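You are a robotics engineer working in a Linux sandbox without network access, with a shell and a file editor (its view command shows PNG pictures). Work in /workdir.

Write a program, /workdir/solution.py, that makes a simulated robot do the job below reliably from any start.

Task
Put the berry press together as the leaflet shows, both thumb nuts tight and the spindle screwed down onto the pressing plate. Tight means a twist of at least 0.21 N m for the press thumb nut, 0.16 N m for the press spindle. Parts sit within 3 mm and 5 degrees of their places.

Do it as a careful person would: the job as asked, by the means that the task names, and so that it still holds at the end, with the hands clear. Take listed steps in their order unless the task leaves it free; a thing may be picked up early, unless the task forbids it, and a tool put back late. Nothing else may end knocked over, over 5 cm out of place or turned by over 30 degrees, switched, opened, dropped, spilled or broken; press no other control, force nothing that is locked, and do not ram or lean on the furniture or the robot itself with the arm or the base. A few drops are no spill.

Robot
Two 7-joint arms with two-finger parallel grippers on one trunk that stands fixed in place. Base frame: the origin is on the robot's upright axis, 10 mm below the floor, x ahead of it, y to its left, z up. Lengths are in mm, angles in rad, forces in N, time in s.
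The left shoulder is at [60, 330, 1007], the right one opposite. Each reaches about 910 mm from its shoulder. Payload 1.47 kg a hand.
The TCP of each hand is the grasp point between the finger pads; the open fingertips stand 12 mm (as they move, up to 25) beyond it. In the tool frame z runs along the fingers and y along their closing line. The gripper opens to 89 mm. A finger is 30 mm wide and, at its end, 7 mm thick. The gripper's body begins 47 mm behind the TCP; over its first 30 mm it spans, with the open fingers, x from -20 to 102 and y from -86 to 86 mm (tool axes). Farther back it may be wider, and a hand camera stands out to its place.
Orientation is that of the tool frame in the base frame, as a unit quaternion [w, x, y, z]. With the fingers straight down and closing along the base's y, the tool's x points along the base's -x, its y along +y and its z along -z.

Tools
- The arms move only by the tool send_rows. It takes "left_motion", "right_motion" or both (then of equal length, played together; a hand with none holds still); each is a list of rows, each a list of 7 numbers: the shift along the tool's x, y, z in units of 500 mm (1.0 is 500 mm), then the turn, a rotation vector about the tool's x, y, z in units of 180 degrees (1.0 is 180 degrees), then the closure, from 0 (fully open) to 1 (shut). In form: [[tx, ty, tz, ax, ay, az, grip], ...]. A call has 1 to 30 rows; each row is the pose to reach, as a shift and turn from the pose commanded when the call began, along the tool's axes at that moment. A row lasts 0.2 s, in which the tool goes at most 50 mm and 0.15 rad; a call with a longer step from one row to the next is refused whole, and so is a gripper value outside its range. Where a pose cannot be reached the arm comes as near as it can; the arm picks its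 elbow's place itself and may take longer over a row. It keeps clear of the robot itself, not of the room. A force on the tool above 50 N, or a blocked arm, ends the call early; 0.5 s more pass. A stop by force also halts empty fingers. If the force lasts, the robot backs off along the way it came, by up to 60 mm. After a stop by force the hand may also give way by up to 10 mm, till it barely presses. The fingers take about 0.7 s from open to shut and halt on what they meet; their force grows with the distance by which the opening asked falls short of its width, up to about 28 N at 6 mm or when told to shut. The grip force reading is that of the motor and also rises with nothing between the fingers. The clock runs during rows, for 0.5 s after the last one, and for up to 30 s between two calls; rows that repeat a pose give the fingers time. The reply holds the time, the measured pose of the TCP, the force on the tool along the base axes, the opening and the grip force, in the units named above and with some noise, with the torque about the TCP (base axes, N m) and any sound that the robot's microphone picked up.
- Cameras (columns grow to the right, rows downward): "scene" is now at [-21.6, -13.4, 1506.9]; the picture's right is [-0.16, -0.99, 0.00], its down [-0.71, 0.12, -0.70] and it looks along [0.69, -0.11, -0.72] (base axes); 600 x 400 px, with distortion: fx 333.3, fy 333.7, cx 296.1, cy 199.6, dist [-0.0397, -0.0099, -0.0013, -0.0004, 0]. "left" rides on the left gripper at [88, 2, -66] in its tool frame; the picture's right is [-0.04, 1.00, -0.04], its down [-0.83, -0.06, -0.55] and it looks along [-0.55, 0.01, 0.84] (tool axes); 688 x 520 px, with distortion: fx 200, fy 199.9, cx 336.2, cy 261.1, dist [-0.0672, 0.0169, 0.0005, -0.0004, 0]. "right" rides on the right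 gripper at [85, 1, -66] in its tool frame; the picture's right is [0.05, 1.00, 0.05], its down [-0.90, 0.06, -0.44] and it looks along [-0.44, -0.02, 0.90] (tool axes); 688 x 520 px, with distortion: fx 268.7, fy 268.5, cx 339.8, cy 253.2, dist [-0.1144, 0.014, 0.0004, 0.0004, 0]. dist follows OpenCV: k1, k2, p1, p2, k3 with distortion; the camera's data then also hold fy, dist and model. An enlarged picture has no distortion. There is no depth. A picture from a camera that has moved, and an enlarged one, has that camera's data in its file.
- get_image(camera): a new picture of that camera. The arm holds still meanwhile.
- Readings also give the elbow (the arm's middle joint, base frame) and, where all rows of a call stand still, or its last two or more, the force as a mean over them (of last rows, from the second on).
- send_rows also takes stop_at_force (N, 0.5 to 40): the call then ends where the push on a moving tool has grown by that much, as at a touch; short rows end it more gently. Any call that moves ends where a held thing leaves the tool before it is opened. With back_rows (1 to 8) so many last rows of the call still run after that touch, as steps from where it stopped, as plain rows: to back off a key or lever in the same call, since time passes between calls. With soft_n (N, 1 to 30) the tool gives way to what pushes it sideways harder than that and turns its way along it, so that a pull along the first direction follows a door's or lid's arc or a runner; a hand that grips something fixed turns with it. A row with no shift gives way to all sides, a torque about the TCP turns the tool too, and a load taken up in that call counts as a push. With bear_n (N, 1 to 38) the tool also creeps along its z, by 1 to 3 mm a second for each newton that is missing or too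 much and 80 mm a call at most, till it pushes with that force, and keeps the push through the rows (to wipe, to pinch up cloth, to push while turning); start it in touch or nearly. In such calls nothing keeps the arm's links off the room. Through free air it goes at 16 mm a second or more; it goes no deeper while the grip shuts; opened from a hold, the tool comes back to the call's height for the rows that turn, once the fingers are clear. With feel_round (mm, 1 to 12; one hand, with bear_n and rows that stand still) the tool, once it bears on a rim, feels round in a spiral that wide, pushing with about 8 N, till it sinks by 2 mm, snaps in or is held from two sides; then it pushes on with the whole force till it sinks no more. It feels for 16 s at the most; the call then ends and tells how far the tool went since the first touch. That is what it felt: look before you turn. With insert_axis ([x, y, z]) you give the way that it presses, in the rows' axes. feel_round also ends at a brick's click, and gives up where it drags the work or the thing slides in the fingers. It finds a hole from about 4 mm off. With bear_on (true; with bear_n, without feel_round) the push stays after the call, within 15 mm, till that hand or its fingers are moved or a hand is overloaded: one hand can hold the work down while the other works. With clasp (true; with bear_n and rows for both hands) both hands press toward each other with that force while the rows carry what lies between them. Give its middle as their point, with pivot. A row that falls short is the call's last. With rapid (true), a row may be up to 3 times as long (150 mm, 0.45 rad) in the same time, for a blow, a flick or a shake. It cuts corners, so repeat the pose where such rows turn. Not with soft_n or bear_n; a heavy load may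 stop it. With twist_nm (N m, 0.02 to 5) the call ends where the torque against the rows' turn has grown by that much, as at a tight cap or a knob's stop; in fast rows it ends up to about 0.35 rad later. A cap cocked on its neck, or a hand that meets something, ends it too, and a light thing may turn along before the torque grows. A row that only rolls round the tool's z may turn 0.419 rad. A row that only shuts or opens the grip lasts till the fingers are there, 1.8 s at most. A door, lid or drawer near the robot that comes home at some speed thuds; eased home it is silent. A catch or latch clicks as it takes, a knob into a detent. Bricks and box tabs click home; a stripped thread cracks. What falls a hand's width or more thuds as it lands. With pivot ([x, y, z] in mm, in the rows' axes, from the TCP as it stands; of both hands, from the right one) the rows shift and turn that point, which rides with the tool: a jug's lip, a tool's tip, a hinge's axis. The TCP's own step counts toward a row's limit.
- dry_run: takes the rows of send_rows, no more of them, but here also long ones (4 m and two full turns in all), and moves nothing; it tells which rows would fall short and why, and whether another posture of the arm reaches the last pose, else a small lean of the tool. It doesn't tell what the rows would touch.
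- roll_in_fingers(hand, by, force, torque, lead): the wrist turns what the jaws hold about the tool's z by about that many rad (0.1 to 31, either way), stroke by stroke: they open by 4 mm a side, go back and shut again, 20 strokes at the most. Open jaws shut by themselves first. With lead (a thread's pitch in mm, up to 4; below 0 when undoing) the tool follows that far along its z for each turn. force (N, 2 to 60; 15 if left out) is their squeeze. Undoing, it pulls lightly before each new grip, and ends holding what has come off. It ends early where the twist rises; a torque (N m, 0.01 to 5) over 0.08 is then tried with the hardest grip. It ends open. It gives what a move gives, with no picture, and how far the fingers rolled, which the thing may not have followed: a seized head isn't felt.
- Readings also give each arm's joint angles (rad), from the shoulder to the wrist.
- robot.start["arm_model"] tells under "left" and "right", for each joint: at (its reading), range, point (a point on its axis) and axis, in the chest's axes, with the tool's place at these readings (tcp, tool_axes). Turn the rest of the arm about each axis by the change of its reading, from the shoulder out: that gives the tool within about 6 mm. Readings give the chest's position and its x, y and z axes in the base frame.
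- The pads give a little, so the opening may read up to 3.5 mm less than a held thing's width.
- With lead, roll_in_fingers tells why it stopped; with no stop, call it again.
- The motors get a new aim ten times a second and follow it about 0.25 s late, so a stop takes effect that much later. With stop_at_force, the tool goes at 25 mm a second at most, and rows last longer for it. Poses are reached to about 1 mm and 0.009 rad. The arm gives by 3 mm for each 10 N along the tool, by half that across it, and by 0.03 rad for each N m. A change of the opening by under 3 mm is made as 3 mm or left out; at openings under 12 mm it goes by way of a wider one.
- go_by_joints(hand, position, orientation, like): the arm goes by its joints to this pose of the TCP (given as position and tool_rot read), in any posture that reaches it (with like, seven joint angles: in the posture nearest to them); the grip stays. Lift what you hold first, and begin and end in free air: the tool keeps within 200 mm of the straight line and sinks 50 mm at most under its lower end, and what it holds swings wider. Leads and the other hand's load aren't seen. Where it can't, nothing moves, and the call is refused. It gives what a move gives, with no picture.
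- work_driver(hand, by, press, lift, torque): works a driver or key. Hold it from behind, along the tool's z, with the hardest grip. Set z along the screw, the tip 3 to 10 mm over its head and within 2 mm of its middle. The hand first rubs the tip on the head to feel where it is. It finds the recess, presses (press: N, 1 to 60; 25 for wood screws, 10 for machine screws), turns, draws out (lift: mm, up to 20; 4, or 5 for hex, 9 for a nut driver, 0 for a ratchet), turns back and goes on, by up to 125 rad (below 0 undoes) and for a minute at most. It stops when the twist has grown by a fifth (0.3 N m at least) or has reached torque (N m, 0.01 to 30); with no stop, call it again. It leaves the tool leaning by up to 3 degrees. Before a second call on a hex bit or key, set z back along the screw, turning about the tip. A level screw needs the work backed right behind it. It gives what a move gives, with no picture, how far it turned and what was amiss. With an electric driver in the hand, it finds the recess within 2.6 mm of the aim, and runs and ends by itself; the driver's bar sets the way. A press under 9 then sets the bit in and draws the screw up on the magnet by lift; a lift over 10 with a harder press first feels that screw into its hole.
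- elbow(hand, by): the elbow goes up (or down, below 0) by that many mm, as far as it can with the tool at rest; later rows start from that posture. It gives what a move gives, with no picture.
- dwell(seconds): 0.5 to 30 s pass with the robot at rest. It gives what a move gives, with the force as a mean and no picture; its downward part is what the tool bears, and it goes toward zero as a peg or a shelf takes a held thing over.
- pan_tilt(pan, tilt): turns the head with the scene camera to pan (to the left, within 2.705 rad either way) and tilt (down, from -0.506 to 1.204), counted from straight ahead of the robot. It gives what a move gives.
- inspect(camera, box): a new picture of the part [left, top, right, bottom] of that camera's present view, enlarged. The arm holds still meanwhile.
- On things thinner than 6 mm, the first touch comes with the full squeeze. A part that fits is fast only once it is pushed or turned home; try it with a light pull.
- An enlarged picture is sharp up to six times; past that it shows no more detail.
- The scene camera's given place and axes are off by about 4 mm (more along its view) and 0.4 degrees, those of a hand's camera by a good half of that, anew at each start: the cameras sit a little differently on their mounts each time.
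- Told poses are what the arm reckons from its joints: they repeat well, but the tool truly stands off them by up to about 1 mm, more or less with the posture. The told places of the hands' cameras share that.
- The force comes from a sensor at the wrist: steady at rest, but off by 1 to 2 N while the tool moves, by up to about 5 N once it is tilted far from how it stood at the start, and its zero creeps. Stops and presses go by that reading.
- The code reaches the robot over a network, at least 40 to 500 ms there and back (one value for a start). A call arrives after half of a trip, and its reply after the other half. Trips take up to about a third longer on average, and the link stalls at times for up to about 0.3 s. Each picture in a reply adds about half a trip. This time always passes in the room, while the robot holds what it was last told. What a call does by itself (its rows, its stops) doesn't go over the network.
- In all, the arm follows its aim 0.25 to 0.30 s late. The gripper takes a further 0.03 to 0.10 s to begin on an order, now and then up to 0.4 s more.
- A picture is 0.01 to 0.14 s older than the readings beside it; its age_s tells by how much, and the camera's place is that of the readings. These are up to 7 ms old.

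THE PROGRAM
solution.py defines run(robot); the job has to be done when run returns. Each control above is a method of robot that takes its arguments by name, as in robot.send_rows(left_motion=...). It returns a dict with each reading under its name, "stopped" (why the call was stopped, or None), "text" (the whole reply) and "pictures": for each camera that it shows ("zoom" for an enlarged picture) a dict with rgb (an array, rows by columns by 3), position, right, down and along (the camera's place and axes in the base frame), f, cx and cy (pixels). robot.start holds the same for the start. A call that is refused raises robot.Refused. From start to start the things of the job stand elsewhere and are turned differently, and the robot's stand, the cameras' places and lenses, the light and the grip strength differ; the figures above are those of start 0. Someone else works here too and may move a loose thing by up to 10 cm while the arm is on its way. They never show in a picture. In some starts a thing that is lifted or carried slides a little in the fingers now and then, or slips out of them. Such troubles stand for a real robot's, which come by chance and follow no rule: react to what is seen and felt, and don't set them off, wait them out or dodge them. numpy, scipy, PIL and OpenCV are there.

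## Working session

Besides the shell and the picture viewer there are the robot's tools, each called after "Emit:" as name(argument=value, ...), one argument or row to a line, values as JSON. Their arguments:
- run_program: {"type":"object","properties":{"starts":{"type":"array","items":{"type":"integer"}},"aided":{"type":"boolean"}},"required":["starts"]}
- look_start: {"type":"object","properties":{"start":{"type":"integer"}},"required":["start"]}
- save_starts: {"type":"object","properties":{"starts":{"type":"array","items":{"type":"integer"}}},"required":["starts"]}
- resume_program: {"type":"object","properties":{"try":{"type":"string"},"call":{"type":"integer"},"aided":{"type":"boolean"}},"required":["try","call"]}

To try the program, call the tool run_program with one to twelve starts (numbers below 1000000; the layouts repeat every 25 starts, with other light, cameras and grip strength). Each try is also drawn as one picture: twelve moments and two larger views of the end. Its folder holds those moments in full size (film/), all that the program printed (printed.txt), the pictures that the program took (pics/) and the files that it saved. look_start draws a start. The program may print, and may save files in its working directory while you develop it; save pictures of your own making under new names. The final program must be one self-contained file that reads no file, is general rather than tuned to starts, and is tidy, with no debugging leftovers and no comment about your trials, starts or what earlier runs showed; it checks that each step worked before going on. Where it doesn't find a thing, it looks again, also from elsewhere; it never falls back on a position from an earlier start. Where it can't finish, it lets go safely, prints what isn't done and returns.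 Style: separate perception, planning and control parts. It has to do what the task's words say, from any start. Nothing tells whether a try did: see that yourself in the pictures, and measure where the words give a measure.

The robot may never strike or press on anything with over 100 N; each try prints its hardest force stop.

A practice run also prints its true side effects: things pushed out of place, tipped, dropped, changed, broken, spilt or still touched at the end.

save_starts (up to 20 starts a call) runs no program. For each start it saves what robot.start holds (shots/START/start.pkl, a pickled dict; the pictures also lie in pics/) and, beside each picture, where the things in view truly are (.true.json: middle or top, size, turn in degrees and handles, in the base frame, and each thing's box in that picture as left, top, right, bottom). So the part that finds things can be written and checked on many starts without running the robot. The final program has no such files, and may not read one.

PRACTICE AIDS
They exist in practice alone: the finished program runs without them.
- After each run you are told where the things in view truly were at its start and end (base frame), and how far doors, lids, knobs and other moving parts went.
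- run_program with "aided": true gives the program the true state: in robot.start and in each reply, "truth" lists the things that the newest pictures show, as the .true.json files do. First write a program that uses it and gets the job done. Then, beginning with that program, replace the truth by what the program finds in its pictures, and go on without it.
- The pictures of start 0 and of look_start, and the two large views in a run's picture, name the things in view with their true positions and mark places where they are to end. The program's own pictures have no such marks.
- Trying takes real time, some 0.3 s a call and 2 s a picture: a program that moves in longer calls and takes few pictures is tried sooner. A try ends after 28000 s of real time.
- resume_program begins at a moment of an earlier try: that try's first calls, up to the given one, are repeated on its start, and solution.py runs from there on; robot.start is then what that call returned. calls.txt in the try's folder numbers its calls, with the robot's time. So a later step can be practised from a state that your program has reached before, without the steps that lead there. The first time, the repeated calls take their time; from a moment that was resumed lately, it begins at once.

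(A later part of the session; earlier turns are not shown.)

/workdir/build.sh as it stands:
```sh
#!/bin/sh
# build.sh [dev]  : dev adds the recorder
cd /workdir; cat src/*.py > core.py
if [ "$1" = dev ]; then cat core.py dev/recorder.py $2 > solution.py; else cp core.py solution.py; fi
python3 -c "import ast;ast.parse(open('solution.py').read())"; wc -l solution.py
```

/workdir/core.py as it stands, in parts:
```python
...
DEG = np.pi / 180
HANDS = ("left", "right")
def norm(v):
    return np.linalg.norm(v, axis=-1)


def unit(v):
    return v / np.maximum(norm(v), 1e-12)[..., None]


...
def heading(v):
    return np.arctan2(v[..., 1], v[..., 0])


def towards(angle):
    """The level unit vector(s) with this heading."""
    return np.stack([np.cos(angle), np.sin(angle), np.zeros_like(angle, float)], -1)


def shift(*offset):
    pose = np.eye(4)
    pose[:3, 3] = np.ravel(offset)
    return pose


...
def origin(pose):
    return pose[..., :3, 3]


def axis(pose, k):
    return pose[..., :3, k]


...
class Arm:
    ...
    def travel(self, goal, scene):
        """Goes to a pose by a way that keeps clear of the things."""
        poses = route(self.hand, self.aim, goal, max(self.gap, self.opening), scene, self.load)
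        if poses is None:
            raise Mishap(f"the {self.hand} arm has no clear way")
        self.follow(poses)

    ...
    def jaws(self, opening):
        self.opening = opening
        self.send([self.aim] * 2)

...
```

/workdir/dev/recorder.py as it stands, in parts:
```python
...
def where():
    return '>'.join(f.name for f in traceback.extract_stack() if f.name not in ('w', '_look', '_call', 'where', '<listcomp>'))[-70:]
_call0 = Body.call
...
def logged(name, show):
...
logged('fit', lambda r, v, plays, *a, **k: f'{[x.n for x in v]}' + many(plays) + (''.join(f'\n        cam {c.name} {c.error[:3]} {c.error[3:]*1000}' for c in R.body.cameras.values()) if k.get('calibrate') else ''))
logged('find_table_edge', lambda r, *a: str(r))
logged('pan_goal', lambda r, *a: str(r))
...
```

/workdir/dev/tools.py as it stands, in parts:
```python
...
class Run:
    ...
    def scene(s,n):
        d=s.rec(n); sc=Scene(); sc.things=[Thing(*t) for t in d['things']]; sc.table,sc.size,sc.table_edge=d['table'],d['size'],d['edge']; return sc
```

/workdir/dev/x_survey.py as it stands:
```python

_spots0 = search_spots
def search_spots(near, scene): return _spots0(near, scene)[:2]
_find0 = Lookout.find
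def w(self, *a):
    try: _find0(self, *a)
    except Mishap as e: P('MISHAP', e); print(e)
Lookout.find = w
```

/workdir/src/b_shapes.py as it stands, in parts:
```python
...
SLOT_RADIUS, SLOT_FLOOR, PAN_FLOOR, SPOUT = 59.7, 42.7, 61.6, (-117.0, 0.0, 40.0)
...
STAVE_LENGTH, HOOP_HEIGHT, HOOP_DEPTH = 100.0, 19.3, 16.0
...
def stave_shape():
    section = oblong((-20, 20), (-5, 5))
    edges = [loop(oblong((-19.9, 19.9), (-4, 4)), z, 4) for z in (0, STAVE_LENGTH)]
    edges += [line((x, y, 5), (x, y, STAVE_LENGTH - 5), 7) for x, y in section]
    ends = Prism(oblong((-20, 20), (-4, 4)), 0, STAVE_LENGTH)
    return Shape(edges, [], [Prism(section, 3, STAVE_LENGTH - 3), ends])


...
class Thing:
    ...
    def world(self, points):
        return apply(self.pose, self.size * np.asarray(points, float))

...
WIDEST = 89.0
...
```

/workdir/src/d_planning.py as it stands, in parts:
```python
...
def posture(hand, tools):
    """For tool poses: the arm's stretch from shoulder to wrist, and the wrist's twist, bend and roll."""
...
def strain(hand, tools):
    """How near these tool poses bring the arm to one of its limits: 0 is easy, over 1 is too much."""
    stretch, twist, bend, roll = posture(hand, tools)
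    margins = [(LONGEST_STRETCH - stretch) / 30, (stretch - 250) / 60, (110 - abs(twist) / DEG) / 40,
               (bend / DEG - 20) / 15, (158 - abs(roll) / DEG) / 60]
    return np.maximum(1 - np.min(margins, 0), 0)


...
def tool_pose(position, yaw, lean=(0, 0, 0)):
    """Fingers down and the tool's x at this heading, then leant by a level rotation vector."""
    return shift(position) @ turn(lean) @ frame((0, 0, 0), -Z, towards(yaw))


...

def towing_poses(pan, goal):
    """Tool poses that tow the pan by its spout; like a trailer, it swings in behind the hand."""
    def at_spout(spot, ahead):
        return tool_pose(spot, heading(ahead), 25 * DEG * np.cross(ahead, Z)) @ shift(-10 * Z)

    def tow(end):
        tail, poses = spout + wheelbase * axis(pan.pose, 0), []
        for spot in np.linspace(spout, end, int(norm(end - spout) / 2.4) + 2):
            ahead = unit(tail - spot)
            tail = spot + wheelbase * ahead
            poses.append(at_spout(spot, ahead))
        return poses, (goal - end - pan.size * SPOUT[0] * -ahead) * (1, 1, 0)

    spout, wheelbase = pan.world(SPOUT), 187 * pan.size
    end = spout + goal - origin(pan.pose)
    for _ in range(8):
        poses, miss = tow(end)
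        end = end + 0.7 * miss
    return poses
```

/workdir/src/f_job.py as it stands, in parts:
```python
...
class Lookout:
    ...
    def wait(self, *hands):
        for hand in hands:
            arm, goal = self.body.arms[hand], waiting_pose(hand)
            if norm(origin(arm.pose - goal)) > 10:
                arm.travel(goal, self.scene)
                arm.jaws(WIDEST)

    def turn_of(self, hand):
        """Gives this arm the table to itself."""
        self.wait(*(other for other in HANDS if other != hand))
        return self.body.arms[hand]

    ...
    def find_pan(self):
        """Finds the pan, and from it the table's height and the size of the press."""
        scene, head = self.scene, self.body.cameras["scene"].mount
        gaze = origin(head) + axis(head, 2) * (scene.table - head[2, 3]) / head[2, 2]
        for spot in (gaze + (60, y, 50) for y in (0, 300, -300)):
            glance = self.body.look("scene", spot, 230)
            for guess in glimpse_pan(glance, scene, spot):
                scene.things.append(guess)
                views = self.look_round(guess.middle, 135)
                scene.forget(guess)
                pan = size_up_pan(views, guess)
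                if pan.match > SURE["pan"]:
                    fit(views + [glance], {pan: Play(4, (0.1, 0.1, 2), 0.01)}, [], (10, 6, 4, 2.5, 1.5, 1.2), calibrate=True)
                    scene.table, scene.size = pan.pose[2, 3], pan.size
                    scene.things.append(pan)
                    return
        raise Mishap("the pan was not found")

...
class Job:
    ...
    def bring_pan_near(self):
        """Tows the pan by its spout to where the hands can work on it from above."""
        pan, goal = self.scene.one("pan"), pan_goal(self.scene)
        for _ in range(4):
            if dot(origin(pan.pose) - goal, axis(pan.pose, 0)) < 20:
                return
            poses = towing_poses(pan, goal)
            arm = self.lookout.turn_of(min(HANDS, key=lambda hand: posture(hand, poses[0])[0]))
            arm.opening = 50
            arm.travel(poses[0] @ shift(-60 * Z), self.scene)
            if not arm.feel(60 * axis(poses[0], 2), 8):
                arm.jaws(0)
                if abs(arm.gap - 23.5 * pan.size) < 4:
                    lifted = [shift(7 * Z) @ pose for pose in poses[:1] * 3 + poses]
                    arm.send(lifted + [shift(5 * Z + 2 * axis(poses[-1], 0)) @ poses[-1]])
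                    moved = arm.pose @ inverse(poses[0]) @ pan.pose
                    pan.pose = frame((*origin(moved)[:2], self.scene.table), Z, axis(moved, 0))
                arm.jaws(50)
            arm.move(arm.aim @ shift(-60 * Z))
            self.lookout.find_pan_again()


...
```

```bash
cd /workdir && cut -c1-190 runs/017_start1/log.txt; grep -v send_rows runs/017_start3/log.txt | grep -v look | cut -c1-170 | head -50; wc -l src/*
```

```text
[1 4s]     send_rows left 17  [400.1, 499.6, 1077.0] F [0.0, 0.3, -0.2] gap 88.9 j567 [0.271, 1.627, 0.756]    
[2 5s]     send_rows left 2  [400.1, 499.4, 1076.9] F [0.0, 0.4, -0.3] gap 88.9 j567 [0.271, 1.627, 0.754]    
[3 10s]     send_rows right 20  [380.9, -331.4, 1097.0] F [-0.1, 0.0, 0.0] gap 88.9 j567 [-0.003, 1.504, -0.759]    
[4 15s]     send_rows right 19  [400.4, -500.1, 1076.7] F [-0.2, -0.1, 0.1] gap 88.9 j567 [0.232, 1.614, 0.792]    
[5 16s]     send_rows right 2  [400.1, -500.1, 1076.9] F [-0.1, 0.0, 0.0] gap 88.9 j567 [0.23, 1.614, 0.789]    
[6 16s]    look scene [1052.5 -161.   790. ] 230 _run_module_as_main>_run_code><module>>run>run>survey>find_pan
[6 16s] glimpse_pan 1.2s 
        pan [ 886.3 -111.6  849.3] yaw 1.2 tilt 0.0 s 0.928 m 0.77 | err [ 6.3 10.4 21.3] true yaw -89.0 tilt 0
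        pan [ 892.  -111.6  843.5] yaw -0.6 tilt 0.0 s 0.928 m 0.72 | err [12.  10.4 15.5] true yaw -89.0 tilt 0
[7 23s]     send_rows right 17  [800.8, -210.4, 1050.8] F [0.1, 0.0, 0.0] gap 88.9 j567 [0.553, 1.173, -0.363]    
[8 23s]    look right [ 886.3 -111.6  849.3] 135 n_module_as_main>_run_code><module>>run>run>survey>find_pan>look_round
[9 26s]     send_rows right 3  [779.1, -134.7, 1062.0] F [0.1, -0.1, -0.1] gap 88.9 j567 [0.264, 1.031, -0.106]    
[10 26s]    look right [ 886.3 -111.6  849.3] 135 n_module_as_main>_run_code><module>>run>run>survey>find_pan>look_round
[11 29s]     send_rows right 7  [760.5, -62.1, 1046.8] F [0.1, -0.3, -0.4] gap 88.9 j567 [-0.12, 1.096, -0.251]    
[12 29s]    look right [ 886.3 -111.6  849.3] 135 n_module_as_main>_run_code><module>>run>run>survey>find_pan>look_round
[12 29s] size_up_pan 2.6s 
        pan [ 881.2 -121.1  839.3] yaw 0.7 tilt 0.1 s 0.933 m 0.86 | err [ 1.2  0.9 11.3] true yaw -89.0 tilt 0
[12 29s] fit 0.1s [8, 10, 12, 6]
        pan [ 881.5 -121.8  839.6] yaw 0.8 tilt 0.1 s 0.934 m 0.75 | err [ 1.5  0.2 11.6] true yaw -89.0 tilt 0
        cam scene [ 0.2 -0.9  0.8] [-0.7  0.   0.4]
        cam right [ 0.5  0.5 -0.4] [ 1.   1.  -0.9]
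        cam left [0. 0. 0.] [0. 0. 0.]
[13 37s]     send_rows right 20  [446.7, -443.5, 1072.3] F [-0.1, 0.1, 0.1] gap 88.9 j567 [0.084, 1.407, 0.81]    
[14 38s]     send_rows right 3  [400.1, -500.1, 1076.6] F [-0.2, -0.1, 0.1] gap 88.9 j567 [0.112, 1.592, 0.913]    
[15 39s]     send_rows right 2  [400.0, -500.3, 1076.5] F [0.0, 0.0, 0.1] gap 88.9 j567 [0.112, 1.59, 0.913]    
[16 39s]    look scene [744.5 198.5 751. ] 230 run_module_as_main>_run_code><module>>run>run>survey>find_surroundings
[17 39s]    look scene [ 744.5 -441.5  751. ] 230 run_module_as_main>_run_code><module>>run>run>survey>find_surroundings
[17 39s] search 0.5s rack [16]
        rack [673.2 207.5 753. ] yaw 3.7 tilt 0.0 s 0.934 m 0.58
[17 39s] search 0.5s rack [17]
        rack [ 647.5 -373.8  753. ] yaw 3.6 tilt 0.0 s 0.934 m 0.32
[18 39s]    look scene [973.2 207.5 883. ] 280 run_module_as_main>_run_code><module>>run>run>survey>find_surroundings
[18 39s] search 0.5s leaflet [18]
        leaflet [1003.4  294.3  856.3] yaw 1.2 tilt 0.0 s 0.934 m 0.52
[18 39s] search 0.3s hoop [16]
        hoop [616.5 177.6 745.6] yaw -0.0 tilt 0.0 s 0.934 m 0.38 | err [-139.5  655.6   -8.4] true yaw -89.0 tilt 0
[18 39s] search 0.2s hoop [17]
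        hoop [ 774.  -472.1  751.2] yaw -0.0 tilt 0.0 s 0.934 m 0.83 | err [18.   5.9 -2.8] true yaw -89.0 tilt 0
[18 39s] search 0.5s plate [16]
        plate [598.7 225.8 776.9] yaw 0.0 tilt 0.0 s 0.934 m 0.43 | err [-156.3  548.8  -15.1] true yaw -89.0 tilt 0
[18 39s] search 0.5s plate [17]
        plate [ 773.  -316.1  788.1] yaw 0.0 tilt 0.0 s 0.934 m 0.80 | err [18.   6.9 -3.9] true yaw -89.0 tilt 0
[18 39s] search 1.3s beam [16]
        beam [567.2 201.5 742.2] yaw 3.2 tilt 0.0 s 0.934 m 0.46 | err [-70.8 635.5 -23.8] true yaw -78.0 tilt 0
[18 39s] search 1.1s beam [17]
        beam [ 653.7 -428.2  764.6] yaw 12.4 tilt 0.0 s 0.934 m 0.88 | err [15.7  5.8 -1.4] true yaw -78.0 tilt 0
[19 51s]     send_rows left 20  [526.4, 188.9, 979.1] F [-0.1, 0.4, -0.1] gap 88.9 j567 [-0.398, 0.661, 0.26]    
[20 53s]     send_rows left 3  [544.9, 142.0, 965.2] F [-0.3, 0.3, 0.1] gap 88.9 j567 [-0.709, 0.744, 0.323]    
[21 53s]    look left [673.2 207.5 751. ] 175 in>_run_code><module>>run>run>survey>find_surroundings>find>look_round
[22 55s]     send_rows left 7  [598.1, 218.1, 996.5] F [-0.3, 0.2, -0.1] gap 88.9 j567 [-0.023, 0.796, 0.019]    
[23 55s]    look left [673.2 207.5 751. ] 175 in>_run_code><module>>run>run>survey>find_surroundings>find>look_round
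[24 58s]     send_rows left 7  [581.3, 308.3, 969.3] F [-0.4, 0.4, -0.3] gap 88.9 j567 [0.721, 0.745, -0.309]    
[25 58s]    look left [673.2 207.5 751. ] 175 in>_run_code><module>>run>run>survey>find_surroundings>find>look_round
[25 58s] search 1.2s rack [21, 23, 25]
        rack [657.2 195.8 753.7] yaw 3.3 tilt 0.5 s 0.934 m 0.64 | err [-2.8 -0.2 -1.3] true yaw -87.0 tilt 0
[26 63s]     send_rows left 12  [400.1, 499.9, 1076.3] F [-0.3, 0.0, 0.0] gap 88.9 j567 [0.295, 1.637, 0.728]    
[27 64s]     send_rows left 2  [400.2, 499.9, 1076.5] F [-0.2, 0.1, 0.0] gap 88.9 j567 [0.295, 1.637, 0.726]    
[28 64s]    look scene [514.  -82.2 734. ] 150 run_module_as_main>_run_code><module>>run>run>survey>find_surroundings
[28 64s] find_table_edge 0.1s (array([[  1. ,  -0.1,   0. , 510.3],
       [  0.1,   1. ,   0. ,  70.7],
       [  0. ,   0. ,   1. , 733. ],
       [  0. ,   0. ,   0. ,   1. ]]), np.float32(0.86580884))
[29 69s]     send_rows right 11  [615.1, -474.7, 971.7] F [-0.1, 0.0, -0.2] gap 88.9 j567 [0.909, 0.881, -0.38]    
[30 69s]    look right [ 733.6 -405.5  751. ] 175 _run_module_as_main>_run_code><module>>run>run>survey>find>look_round
[31 72s]     send_rows right 7  [658.9, -392.0, 999.0] F [0.1, 0.1, -0.2] gap 88.9 j567 [0.394, 0.902, -0.243]    
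[32 72s]    look right [ 733.6 -405.5  751. ] 175 _run_module_as_main>_run_code><module>>run>run>survey>find>look_round
[33 75s]     send_rows right 7  [631.5, -304.6, 966.1] F [0.3, -0.1, 0.0] gap 88.9 j567 [-0.168, 0.62, -0.077]    
[34 75s]    look right [ 733.6 -405.5  751. ] 175 _run_module_as_main>_run_code><module>>run>run>survey>find>look_round
[34 75s] search 0.7s hoop [30, 32, 34]
        hoop [ 757.8 -478.5  752.1] yaw -0.0 tilt 0.1 s 0.934 m 0.88 | err [ 1.8 -0.5 -1.9] true yaw -89.0 tilt 0
[34 75s] search 0.9s plate [30, 32, 34]
        plate [ 757.3 -322.2  789. ] yaw -0.0 tilt 0.4 s 0.934 m 0.82 | err [ 2.3  0.8 -3. ] true yaw -89.0 tilt 0
[34 75s] search 2.7s beam [30, 32, 34]
        beam [ 639.3 -434.2  764.7] yaw 11.9 tilt 0.0 s 0.934 m 0.93 | err [ 1.3 -0.2 -1.3] true yaw -78.0 tilt 0
[34 75s] pan_goal 0.0s [598.5 -73.5 731. ]
[35 82s]     send_rows right 9  [755.7, -123.2, 832.2] F [0.5, 0.1, 0.2] gap 49.9 j567 [0.499, 0.539, 0.047]    
[36 86s]     send_rows right 15 {'stop_at_force': 8} [780.7, -123.5, 776.9] F [-0.2, -0.5, -0.2] gap 49.9 j567 [0.518, 0.511, 0.049]    
[37 88s]     send_rows right 2  [780.6, -123.6, 777.1] F [-0.6, -1.1, 0.2] gap 22.1 j567 [0.518, 0.51, 0.047]    
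[38 92s]     send_rows right 20  [744.2, -115.2, 778.9] F [6.9, -0.6, -7.7] gap 22.1 j567 [0.518, 0.442, 0.106]    
[39 97s]     send_rows right 20  [697.4, -104.4, 780.7] F [4.3, -0.9, -6.1] gap 22.1 j567 [0.553, 0.375, 0.166]    
[40 102s]     send_rows right 20  [652.6, -93.0, 782.2] F [6.9, -1.0, -5.0] gap 22.1 j567 [0.546, 0.318, 0.251]    
[41 107s]     send_rows right 20  [606.3, -82.1, 783.6] F [7.6, -1.7, -4.7] gap 22.1 j567 [0.536, 0.269, 0.34]    
[42 112s]     send_rows right 20  [560.7, -70.7, 784.2] F [8.9, -2.0, -3.7] gap 22.1 j567 [0.524, 0.241, 0.438]    
[43 117s]     send_rows right 20  [514.6, -60.0, 784.8] F [8.4, -1.7, -1.8] gap 22.1 j567 [0.513, 0.211, 0.538]    
[44 120s]     send_rows right 11  [491.4, -54.5, 785.0] F [5.4, -2.2, 1.9] gap 22.1 j567 [0.539, 0.227, 0.571]    
[45 122s]     send_rows right 2  [491.4, -54.5, 785.0] F [0.2, 0.0, 0.0] gap 49.9 j567 [0.539, 0.227, 0.571]    
[46 124s]     send_rows right 3  [464.4, -47.5, 837.4] F [0.1, 0.1, 0.0] gap 49.9 j567 [0.435, 0.37, 0.661]    
[47 127s]     send_rows right 9  [527.0, -187.6, 1049.1] F [-0.1, 0.3, 0.1] gap 49.9 j567 [0.78, 1.033, -0.29]    
[48 127s]    look right [590.4 -73.8 839.6] 150 _code><module>>run>run>survey>bring_pan_near>find_pan_again>look_round
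[49 130s]     send_rows right 7  [520.8, -101.9, 1075.1] F [-0.1, 0.1, -0.1] gap 49.9 j567 [0.244, 1.035, -0.169]    
[50 130s]    look right [590.4 -73.8 839.6] 150 _code><module>>run>run>survey>bring_pan_near>find_pan_again>look_round
[51 133s]     send_rows right 7  [454.5, -45.8, 1044.0] F [0.3, 0.0, 0.3] gap 49.9 j567 [0.098, 0.803, -0.319]    
[52 133s]    look right [590.4 -73.8 839.6] 150 _code><module>>run>run>survey>bring_pan_near>find_pan_again>look_round
[52 133s] fit 0.0s [48, 50, 52]
        pan [599.6 -74.9 839.6] yaw -11.2 tilt 0.0 s 0.934 m 0.85 | err [ 1.6  1.1 11.6] true yaw -101.0 tilt 0
[52 133s] fit 0.0s [48, 50, 52]
        pan [600.2 -72.6 839.7] yaw -21.6 tilt 0.0 s 0.934 m 0.45 | err [ 2.2  3.4 11.7] true yaw -101.0 tilt 0
[52 133s] fit 0.0s [48, 50, 52]
        pan [600.  -81.7 839.6] yaw 19.0 tilt 0.0 s 0.934 m 0.45 | err [ 2.  -5.7 11.6] true yaw -101.0 tilt 0
[52 133s] fit 0.0s [48, 50, 52]
        pan [614.3 -78.6 839.7] yaw -2.5 tilt 0.0 s 0.934 m 0.27 | err [16.3 -2.6 11.7] true yaw -101.0 tilt 0
[52 133s] fit 0.0s [48, 50, 52]
        pan [615.3 -73.8 839.5] yaw -2.7 tilt 0.0 s 0.934 m 0.24 | err [17.3  2.2 11.5] true yaw -101.0 tilt 0
[53 137s]     send_rows right 7  [551.5, -219.2, 1017.5] F [0.0, 0.2, 0.2] gap 49.9 j567 [0.82, 1.08, -1.353]    
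[54 137s]    look right [599.6 -74.9 839.6] 125 _module_as_main>_run_code><module>>run>run>survey>calibrate>look_round
[55 141s]     send_rows right 8  [529.5, -102.0, 1061.5] F [0.0, 0.0, 0.1] gap 49.9 j567 [0.264, 0.988, -0.18]    
[56 141s]    look right [599.6 -74.9 839.6] 125 _module_as_main>_run_code><module>>run>run>survey>calibrate>look_round
[57 145s]     send_rows right 8  [457.8, -9.4, 1015.5] F [0.1, -0.1, -0.3] gap 49.9 j567 [0.243, 0.85, 0.618]    
[58 145s]    look right [599.6 -74.9 839.6] 125 _module_as_main>_run_code><module>>run>run>survey>calibrate>look_round
[59 150s]     send_rows right 18  [399.8, -500.2, 1077.2] F [-0.7, 0.3, 0.3] gap 49.9 j567 [0.375, 1.676, 0.644]    
[60 152s]     send_rows right 2  [400.1, -499.3, 1076.8] F [-0.2, 0.1, 0.2] gap 88.9 j567 [0.374, 1.677, 0.646]    
[61 156s]     send_rows left 20  [446.0, -80.0, 1016.7] F [-0.1, 0.6, 0.0] gap 88.9 j567 [-0.079, 0.813, 0.86]    
[62 158s]     send_rows left 1  [448.4, -108.1, 1013.0] F [-0.3, 0.5, 0.0] gap 88.9 j567 [-0.068, 0.841, 0.817]    
[63 158s]    look left [599.6 -74.9 839.6] 125 _module_as_main>_run_code><module>>run>run>survey>calibrate>look_round
[64 162s]     send_rows left 8  [536.7, -33.3, 1060.5] F [0.0, 0.4, -0.1] gap 88.9 j567 [0.33, 1.056, -0.199]    
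[65 162s]    look left [599.6 -74.9 839.6] 125 _module_as_main>_run_code><module>>run>run>survey>calibrate>look_round
[66 165s]     send_rows left 8  [581.7, 77.3, 1015.1] F [-0.3, 1.1, 0.0] gap 88.9 j567 [0.986, 1.18, -1.367]    
[67 165s]    look left [599.6 -74.9 839.6] 125 _module_as_main>_run_code><module>>run>run>survey>calibrate>look_round
[68 171s]     send_rows left 20  [417.3, 460.8, 1071.8] F [0.0, 0.2, -0.2] gap 88.9 j567 [0.122, 1.538, 0.787]    
[69 173s]     send_rows left 2  [399.9, 499.3, 1076.9] F [-0.2, 0.1, 0.0] gap 88.9 j567 [0.068, 1.587, 0.96]    
[70 174s]     send_rows left 2  [400.6, 499.2, 1076.3] F [-0.3, 0.3, -0.1] gap 88.9 j567 [0.068, 1.585, 0.956]    
[71 174s]    look scene [599.6 -74.9 839.6] 125 _run_module_as_main>_run_code><module>>run>run>survey>calibrate
[71 174s] fit 0.2s [54, 56, 58, 63, 65, 67, 71]
        pan [597.8 -75.5 840.4] yaw -11.2 tilt 0.0 s 0.932 m 0.77 | err [-0.2  0.5 12.4] true yaw -101.0 tilt 0
        cam scene [-0.7  0.2  1.6] [-0.8 -0.5 -1. ]
        cam right [ 0.1  2.1 -0.4] [ 0.6  1.1 -0.4]
        cam left [-1.  -0.8 -1.1] [ 4.6 -1.   0.2]
[72 180s]     send_rows left 20  [493.9, 170.6, 979.9] F [-0.2, 0.4, -0.3] gap 88.9 j567 [-0.688, 0.782, 0.476]    
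[73 182s]     send_rows left 3  [507.8, 121.7, 965.9] F [-0.3, 0.2, -0.3] gap 88.9 j567 [-0.78, 0.789, 0.389]    
[74 182s]    look left [639.3 177.6 752. ] 175 _run_module_as_main>_run_code><module>>run>run>survey>find>look_round
[75 184s]     send_rows left 7  [564.3, 192.5, 998.0] F [-0.1, 0.0, -0.1] gap 88.9 j567 [-0.072, 0.796, 0.059]    
[76 184s]    look left [639.3 177.6 752. ] 175 _run_module_as_main>_run_code><module>>run>run>survey>find>look_round
[77 187s]     send_rows left 7  [553.5, 284.4, 970.4] F [-0.1, 0.8, -0.1] gap 88.9 j567 [0.414, 0.642, -0.11]    
[78 187s]    look left [639.3 177.6 752. ] 175 _run_module_as_main>_run_code><module>>run>run>survey>find>look_round
[78 187s] search 1.4s rack [74, 76, 78]
        rack [660.1 196.4 754.2] yaw 3.3 tilt 0.2 s 0.932 m 0.65 | err [ 0.1  0.4 -0.8] true yaw -87.0 tilt 0
[78 187s] search 0.8s stave [74, 76, 78]
        stave [654.5 131.  790.2] yaw -86.6 tilt 0.8 s 0.932 m 0.80 | err [-0.5 -0.  -0.8] true yaw -87.0 tilt 0
        stave [696.3 133.1 789.2] yaw -86.0 tilt 0.9 s 0.932 m 0.77 | err [ 0.3  0.1 -1.8] true yaw -87.0 tilt 0
        stave [570.6 125.6 788.9] yaw -85.8 tilt 1.5 s 0.932 m 0.73 | err [-1.4 -0.4 -2.1] true yaw -85.0 tilt 0
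        stave [691.7 212.  791.1] yaw -86.9 tilt 0.7 s 0.932 m 0.72 | err [-0.3  0.   0.1] true yaw -87.0 tilt 0
        stave [649.7 208.7 791.4] yaw -87.1 tilt 1.1 s 0.932 m 0.71 | err [-0.3 -0.3  0.4] true yaw -87.0 tilt 0
        stave [611.9 128.  789.7] yaw -87.1 tilt 2.2 s 0.932 m 0.70 | err [-1.1 -0.  -1.3] true yaw 93.0 tilt 0
        stave [566.2 204.9 794.2] yaw -88.7 tilt 0.5 s 0.932 m 0.69 | err [-0.8 -0.1  3.2] true yaw 92.0 tilt 0
        stave [591.  220.  792.6] yaw -87.2 tilt 0.8 s 0.932 m 0.69 | err [-1.  -1.   1.6] true yaw 93.0 tilt 0
[79 194s]     send_rows left 12  [536.7, 248.1, 965.3] F [-0.1, 0.1, 0.0] gap 88.9 j567 [-0.812, 0.803, 0.419]    
[80 194s]    look left [648.8 336.8 752. ] 175 _run_module_as_main>_run_code><module>>run>run>survey>find>look_round
[81 197s]     send_rows left 7  [572.3, 330.9, 997.8] F [-0.2, 0.2, 0.0] gap 88.9 j567 [-0.145, 0.796, 0.11]    
[82 197s]    look left [648.8 336.8 752. ] 175 _run_module_as_main>_run_code><module>>run>run>survey>find>look_round
[83 200s]     send_rows left 7  [537.8, 416.1, 969.3] F [-0.3, 0.6, 0.0] gap 88.9 j567 [0.283, 0.618, -0.023]    
[84 200s]    look left [648.8 336.8 752. ] 175 _run_module_as_main>_run_code><module>>run>run>survey>find>look_round
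[84 200s] search 5.4s spindle [80, 82, 84]
        spindle [765.1 299.5 753.3] yaw 65.9 tilt 82.8 s 0.932 m 0.60 | err [-0.9 -0.5 -0.7] true yaw 168.0 tilt 86
[84 200s] search 1.3s nut [80, 82, 84]
        nut [625.2 264.6 751.6] yaw -0.0 tilt 2.6 s 0.932 m 0.75 | err [-0.8 -0.4 -0.4] true yaw -170.0 tilt 0
        nut [631.8 364.9 740.4] yaw -0.0 tilt 2.1 s 0.932 m 0.67 | err [-0.2 -0.1 -0.6] true yaw -107.0 tilt 0
[7 21s] glimpse_pan 1.2s 
        pan [ 718.5 -231.8  852.2] yaw 2.5 tilt 0.0 s 0.967 m 0.73 | err [-19.5   1.2  21.2] true yaw -87.0 tilt 0
        pan [ 719.3 -221.   855.1] yaw -44.3 tilt 0.0 s 0.963 m 0.61 | err [-18.7  12.   24.1] true yaw -87.0 tilt 0
[13 34s] size_up_pan 2.9s 
        pan [ 738.  -233.9  845.7] yaw 2.6 tilt 0.0 s 0.979 m 0.86 | err [-0.  -0.9 14.7] true yaw -87.0 tilt 0
[13 34s] fit 0.1s [9, 11, 13, 7]
        pan [ 738.  -234.   845.7] yaw 2.6 tilt 0.0 s 0.982 m 0.84 | err [-0.  -1.  14.7] true yaw -87.0 tilt 0
        cam scene [-0.2 -2.4  1.9] [ 5.1 -2.7  1. ]
        cam right [ 0.2  0.1 -1.1] [-0.8  0.1 -0.4]
        cam left [0. 0. 0.] [0. 0. 0.]
[18 44s] search 0.5s rack [17]
        rack [647.7  57.6 754.6] yaw -0.9 tilt 0.0 s 0.982 m 0.50
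[18 44s] search 0.5s rack [18]
        rack [ 564.4 -495.9  754.6] yaw -4.1 tilt 0.0 s 0.982 m 0.38
[19 44s] search 0.6s leaflet [19]
        leaflet [947.8 109.3 863.3] yaw -6.4 tilt 0.0 s 0.982 m 0.70
[19 44s] search 0.3s hoop [17]
        hoop [585.4  31.2 746.9] yaw 0.0 tilt 0.0 s 0.982 m 0.30 | err [-66.6 617.2  -6.1] true yaw -94.0 tilt 0
[19 44s] search 0.2s hoop [18]
        hoop [ 652.4 -586.8  752.8] yaw -0.0 tilt 0.0 s 0.982 m 0.83 | err [ 0.4 -0.8 -0.2] true yaw -94.0 tilt 0
[19 44s] search 0.5s plate [17]
        plate [600.1  38.6 779.8] yaw 0.0 tilt 0.0 s 0.982 m 0.35 | err [-65.9 473.6 -13.2] true yaw -94.0 tilt 0
[19 44s] search 0.5s plate [18]
        plate [ 666.7 -436.2  791.6] yaw -0.0 tilt 0.0 s 0.982 m 0.77 | err [ 0.7 -1.2 -1.4] true yaw -94.0 tilt 0
[19 44s] search 1.3s beam [17]
        beam [524.3  58.2 762. ] yaw -2.9 tilt 3.5 s 0.982 m 0.39 | err [  1.3 557.2  -4. ] true yaw 88.0 tilt 0
[19 44s] search 1.3s beam [18]
        beam [ 523.7 -499.5  766.9] yaw -1.7 tilt 0.0 s 0.982 m 0.90 | err [ 0.7 -0.5  0.9] true yaw 88.0 tilt 0
[26 64s] search 1.3s rack [22, 24, 26]
        rack [647.4  45.2 750.1] yaw -1.2 tilt 0.5 s 0.982 m 0.44 | err [ -1.6 -13.8  -3.9] true yaw -91.0 tilt 0
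[29 70s] find_table_edge 0.1s (array([[  1. ,   0.1,   0. , 481.1],
       [ -0.1,   1. ,   0. , -72. ],
       [  0. ,   0. ,   1. , 728.6],
       [  0. ,   0. ,   0. ,   1. ]]), np.float32(0.84295344))
[35 80s] search 0.7s hoop [31, 33, 35]
        hoop [ 650.8 -586.   752.4] yaw 0.0 tilt 0.2 s 0.982 m 0.86 | err [-1.2  0.  -0.6] true yaw -94.0 tilt 0
[35 80s] search 1.0s plate [31, 33, 35]
        plate [ 665.2 -435.6  791.2] yaw -0.0 tilt 0.4 s 0.982 m 0.82 | err [-0.8 -0.6 -1.8] true yaw -94.0 tilt 0
[35 80s] search 2.5s beam [31, 33, 35]
        beam [ 523.  -498.9  765.4] yaw -1.9 tilt 0.2 s 0.982 m 0.95 | err [ 0.   0.1 -0.6] true yaw 88.0 tilt 0
[35 80s] pan_goal 0.0s [ 567.8 -217.4  731.5]
[35 80s] Traceback (most recent call last):
  File "solution.py", line 1411, in run
    try: _run0(robot)
         ~~~~~^^^^^^^
  File "solution.py", line 1349, in run
    job.survey()
    ~~~~~~~~~~^^
  File "solution.py", line 1318, in survey
    self.bring_pan_near()
  143 src/a_geometry.py
  245 src/b_shapes.py
  351 src/c_perception.py
  299 src/d_planning.py
  146 src/e_control.py
  165 src/f_job.py
 1349 total
```

```bash
cd /workdir && python3 - <<'EOF'
p='/workdir/src/d_planning.py'; s=open(p).read()
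a=s.index('def towing_poses')
s=s[:a]+'''def plan_tow(pan, goal):
    """The hand and the tool poses that tow the pan by its spout; like a trailer, it swings in behind the hand."""
    def track(end):
        tail, marks = spout + wheelbase * axis(pan.pose, 0), []
        for spot in np.linspace(spout, end, int(norm(end - spout) / 2.4) + 2):
            marks.append((spot, unit(tail - spot)))
            tail = spot + wheelbase * marks[-1][1]
        return marks

    def tools(tilt):
        return [tool_pose(spot, heading(ahead), tilt * DEG * np.cross(ahead, Z)) @ shift(-10 * Z) for spot, ahead in track(end)]

    spout, wheelbase = pan.world(SPOUT), 187 * pan.size
    end = spout + goal - origin(pan.pose)
    for _ in range(8):
        end = end + 0.7 * (goal + pan.size * SPOUT[0] * track(end)[-1][1] - end) * (1, 1, 0)
    ways = itertools.product(HANDS, map(tools, (10, 15, 20, 25, 30)))
    return min(ways, key=lambda way: strain(way[0], np.array(way[1])).max())
'''
open(p,'w').write(s)
p='/workdir/src/f_job.py'; s=open(p).read()
s=s.replace('''            poses = towing_poses(pan, goal)
            arm = self.lookout.turn_of(min(HANDS, key=lambda hand: posture(hand, poses[0])[0]))
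''','''            hand, poses = plan_tow(pan, goal)
            arm = self.lookout.turn_of(hand)
''')
s=s.replace('''                arm.travel(goal, self.scene)
                arm.jaws(WIDEST)''','''                arm.travel(goal, self.scene)
            if arm.opening < WIDEST - 3:
                arm.jaws(WIDEST)''')
s=s.replace('''        scene, head = self.scene, self.body.cameras["scene"].mount
        gaze = origin(head) + axis(head, 2) * (scene.table - head[2, 3]) / head[2, 2]
        for spot in (gaze + (60, y, 50) for y in (0, 300, -300)):''','''        scene, gaze = self.scene, heading(axis(self.body.cameras["scene"].mount, 2))
        for distance, aside in itertools.product((800, 550, 1050), (0, 0.35, -0.35)):
            spot = distance * towards(gaze + aside) + (scene.table + 50) * Z''')
open(p,'w').write(s)
p='/workdir/src/b_shapes.py'; s=open(p).read()
s=s.replace("z, 4) for z in (0, STAVE_LENGTH)]","z, 2.6) for z in (0, STAVE_LENGTH)]").replace("STAVE_LENGTH - 5), 7)","STAVE_LENGTH - 5), 9)")
open(p,'w').write(s)
p='/workdir/dev/recorder.py'; s=open(p).read()
s=s.replace("('w', '_look', '_call', 'where', '<listcomp>'))[-70:]","('w', '_look', '_call', 'where', '<listcomp>', 'run', '<module>', '_run_code', '_run_module_as_main'))[-50:]")
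s=s.replace("logged('find_table_edge', lambda r, *a: str(r))","logged('find_table_edge', lambda r, *a: f'{origin(r[0])} {np.degrees(heading(axis(r[0],0))):.1f} {r[1]:.2f}')")
open(p,'w').write(s)
EOF
./build.sh dev dev/x_survey.py
```

```text
1422 solution.py
```

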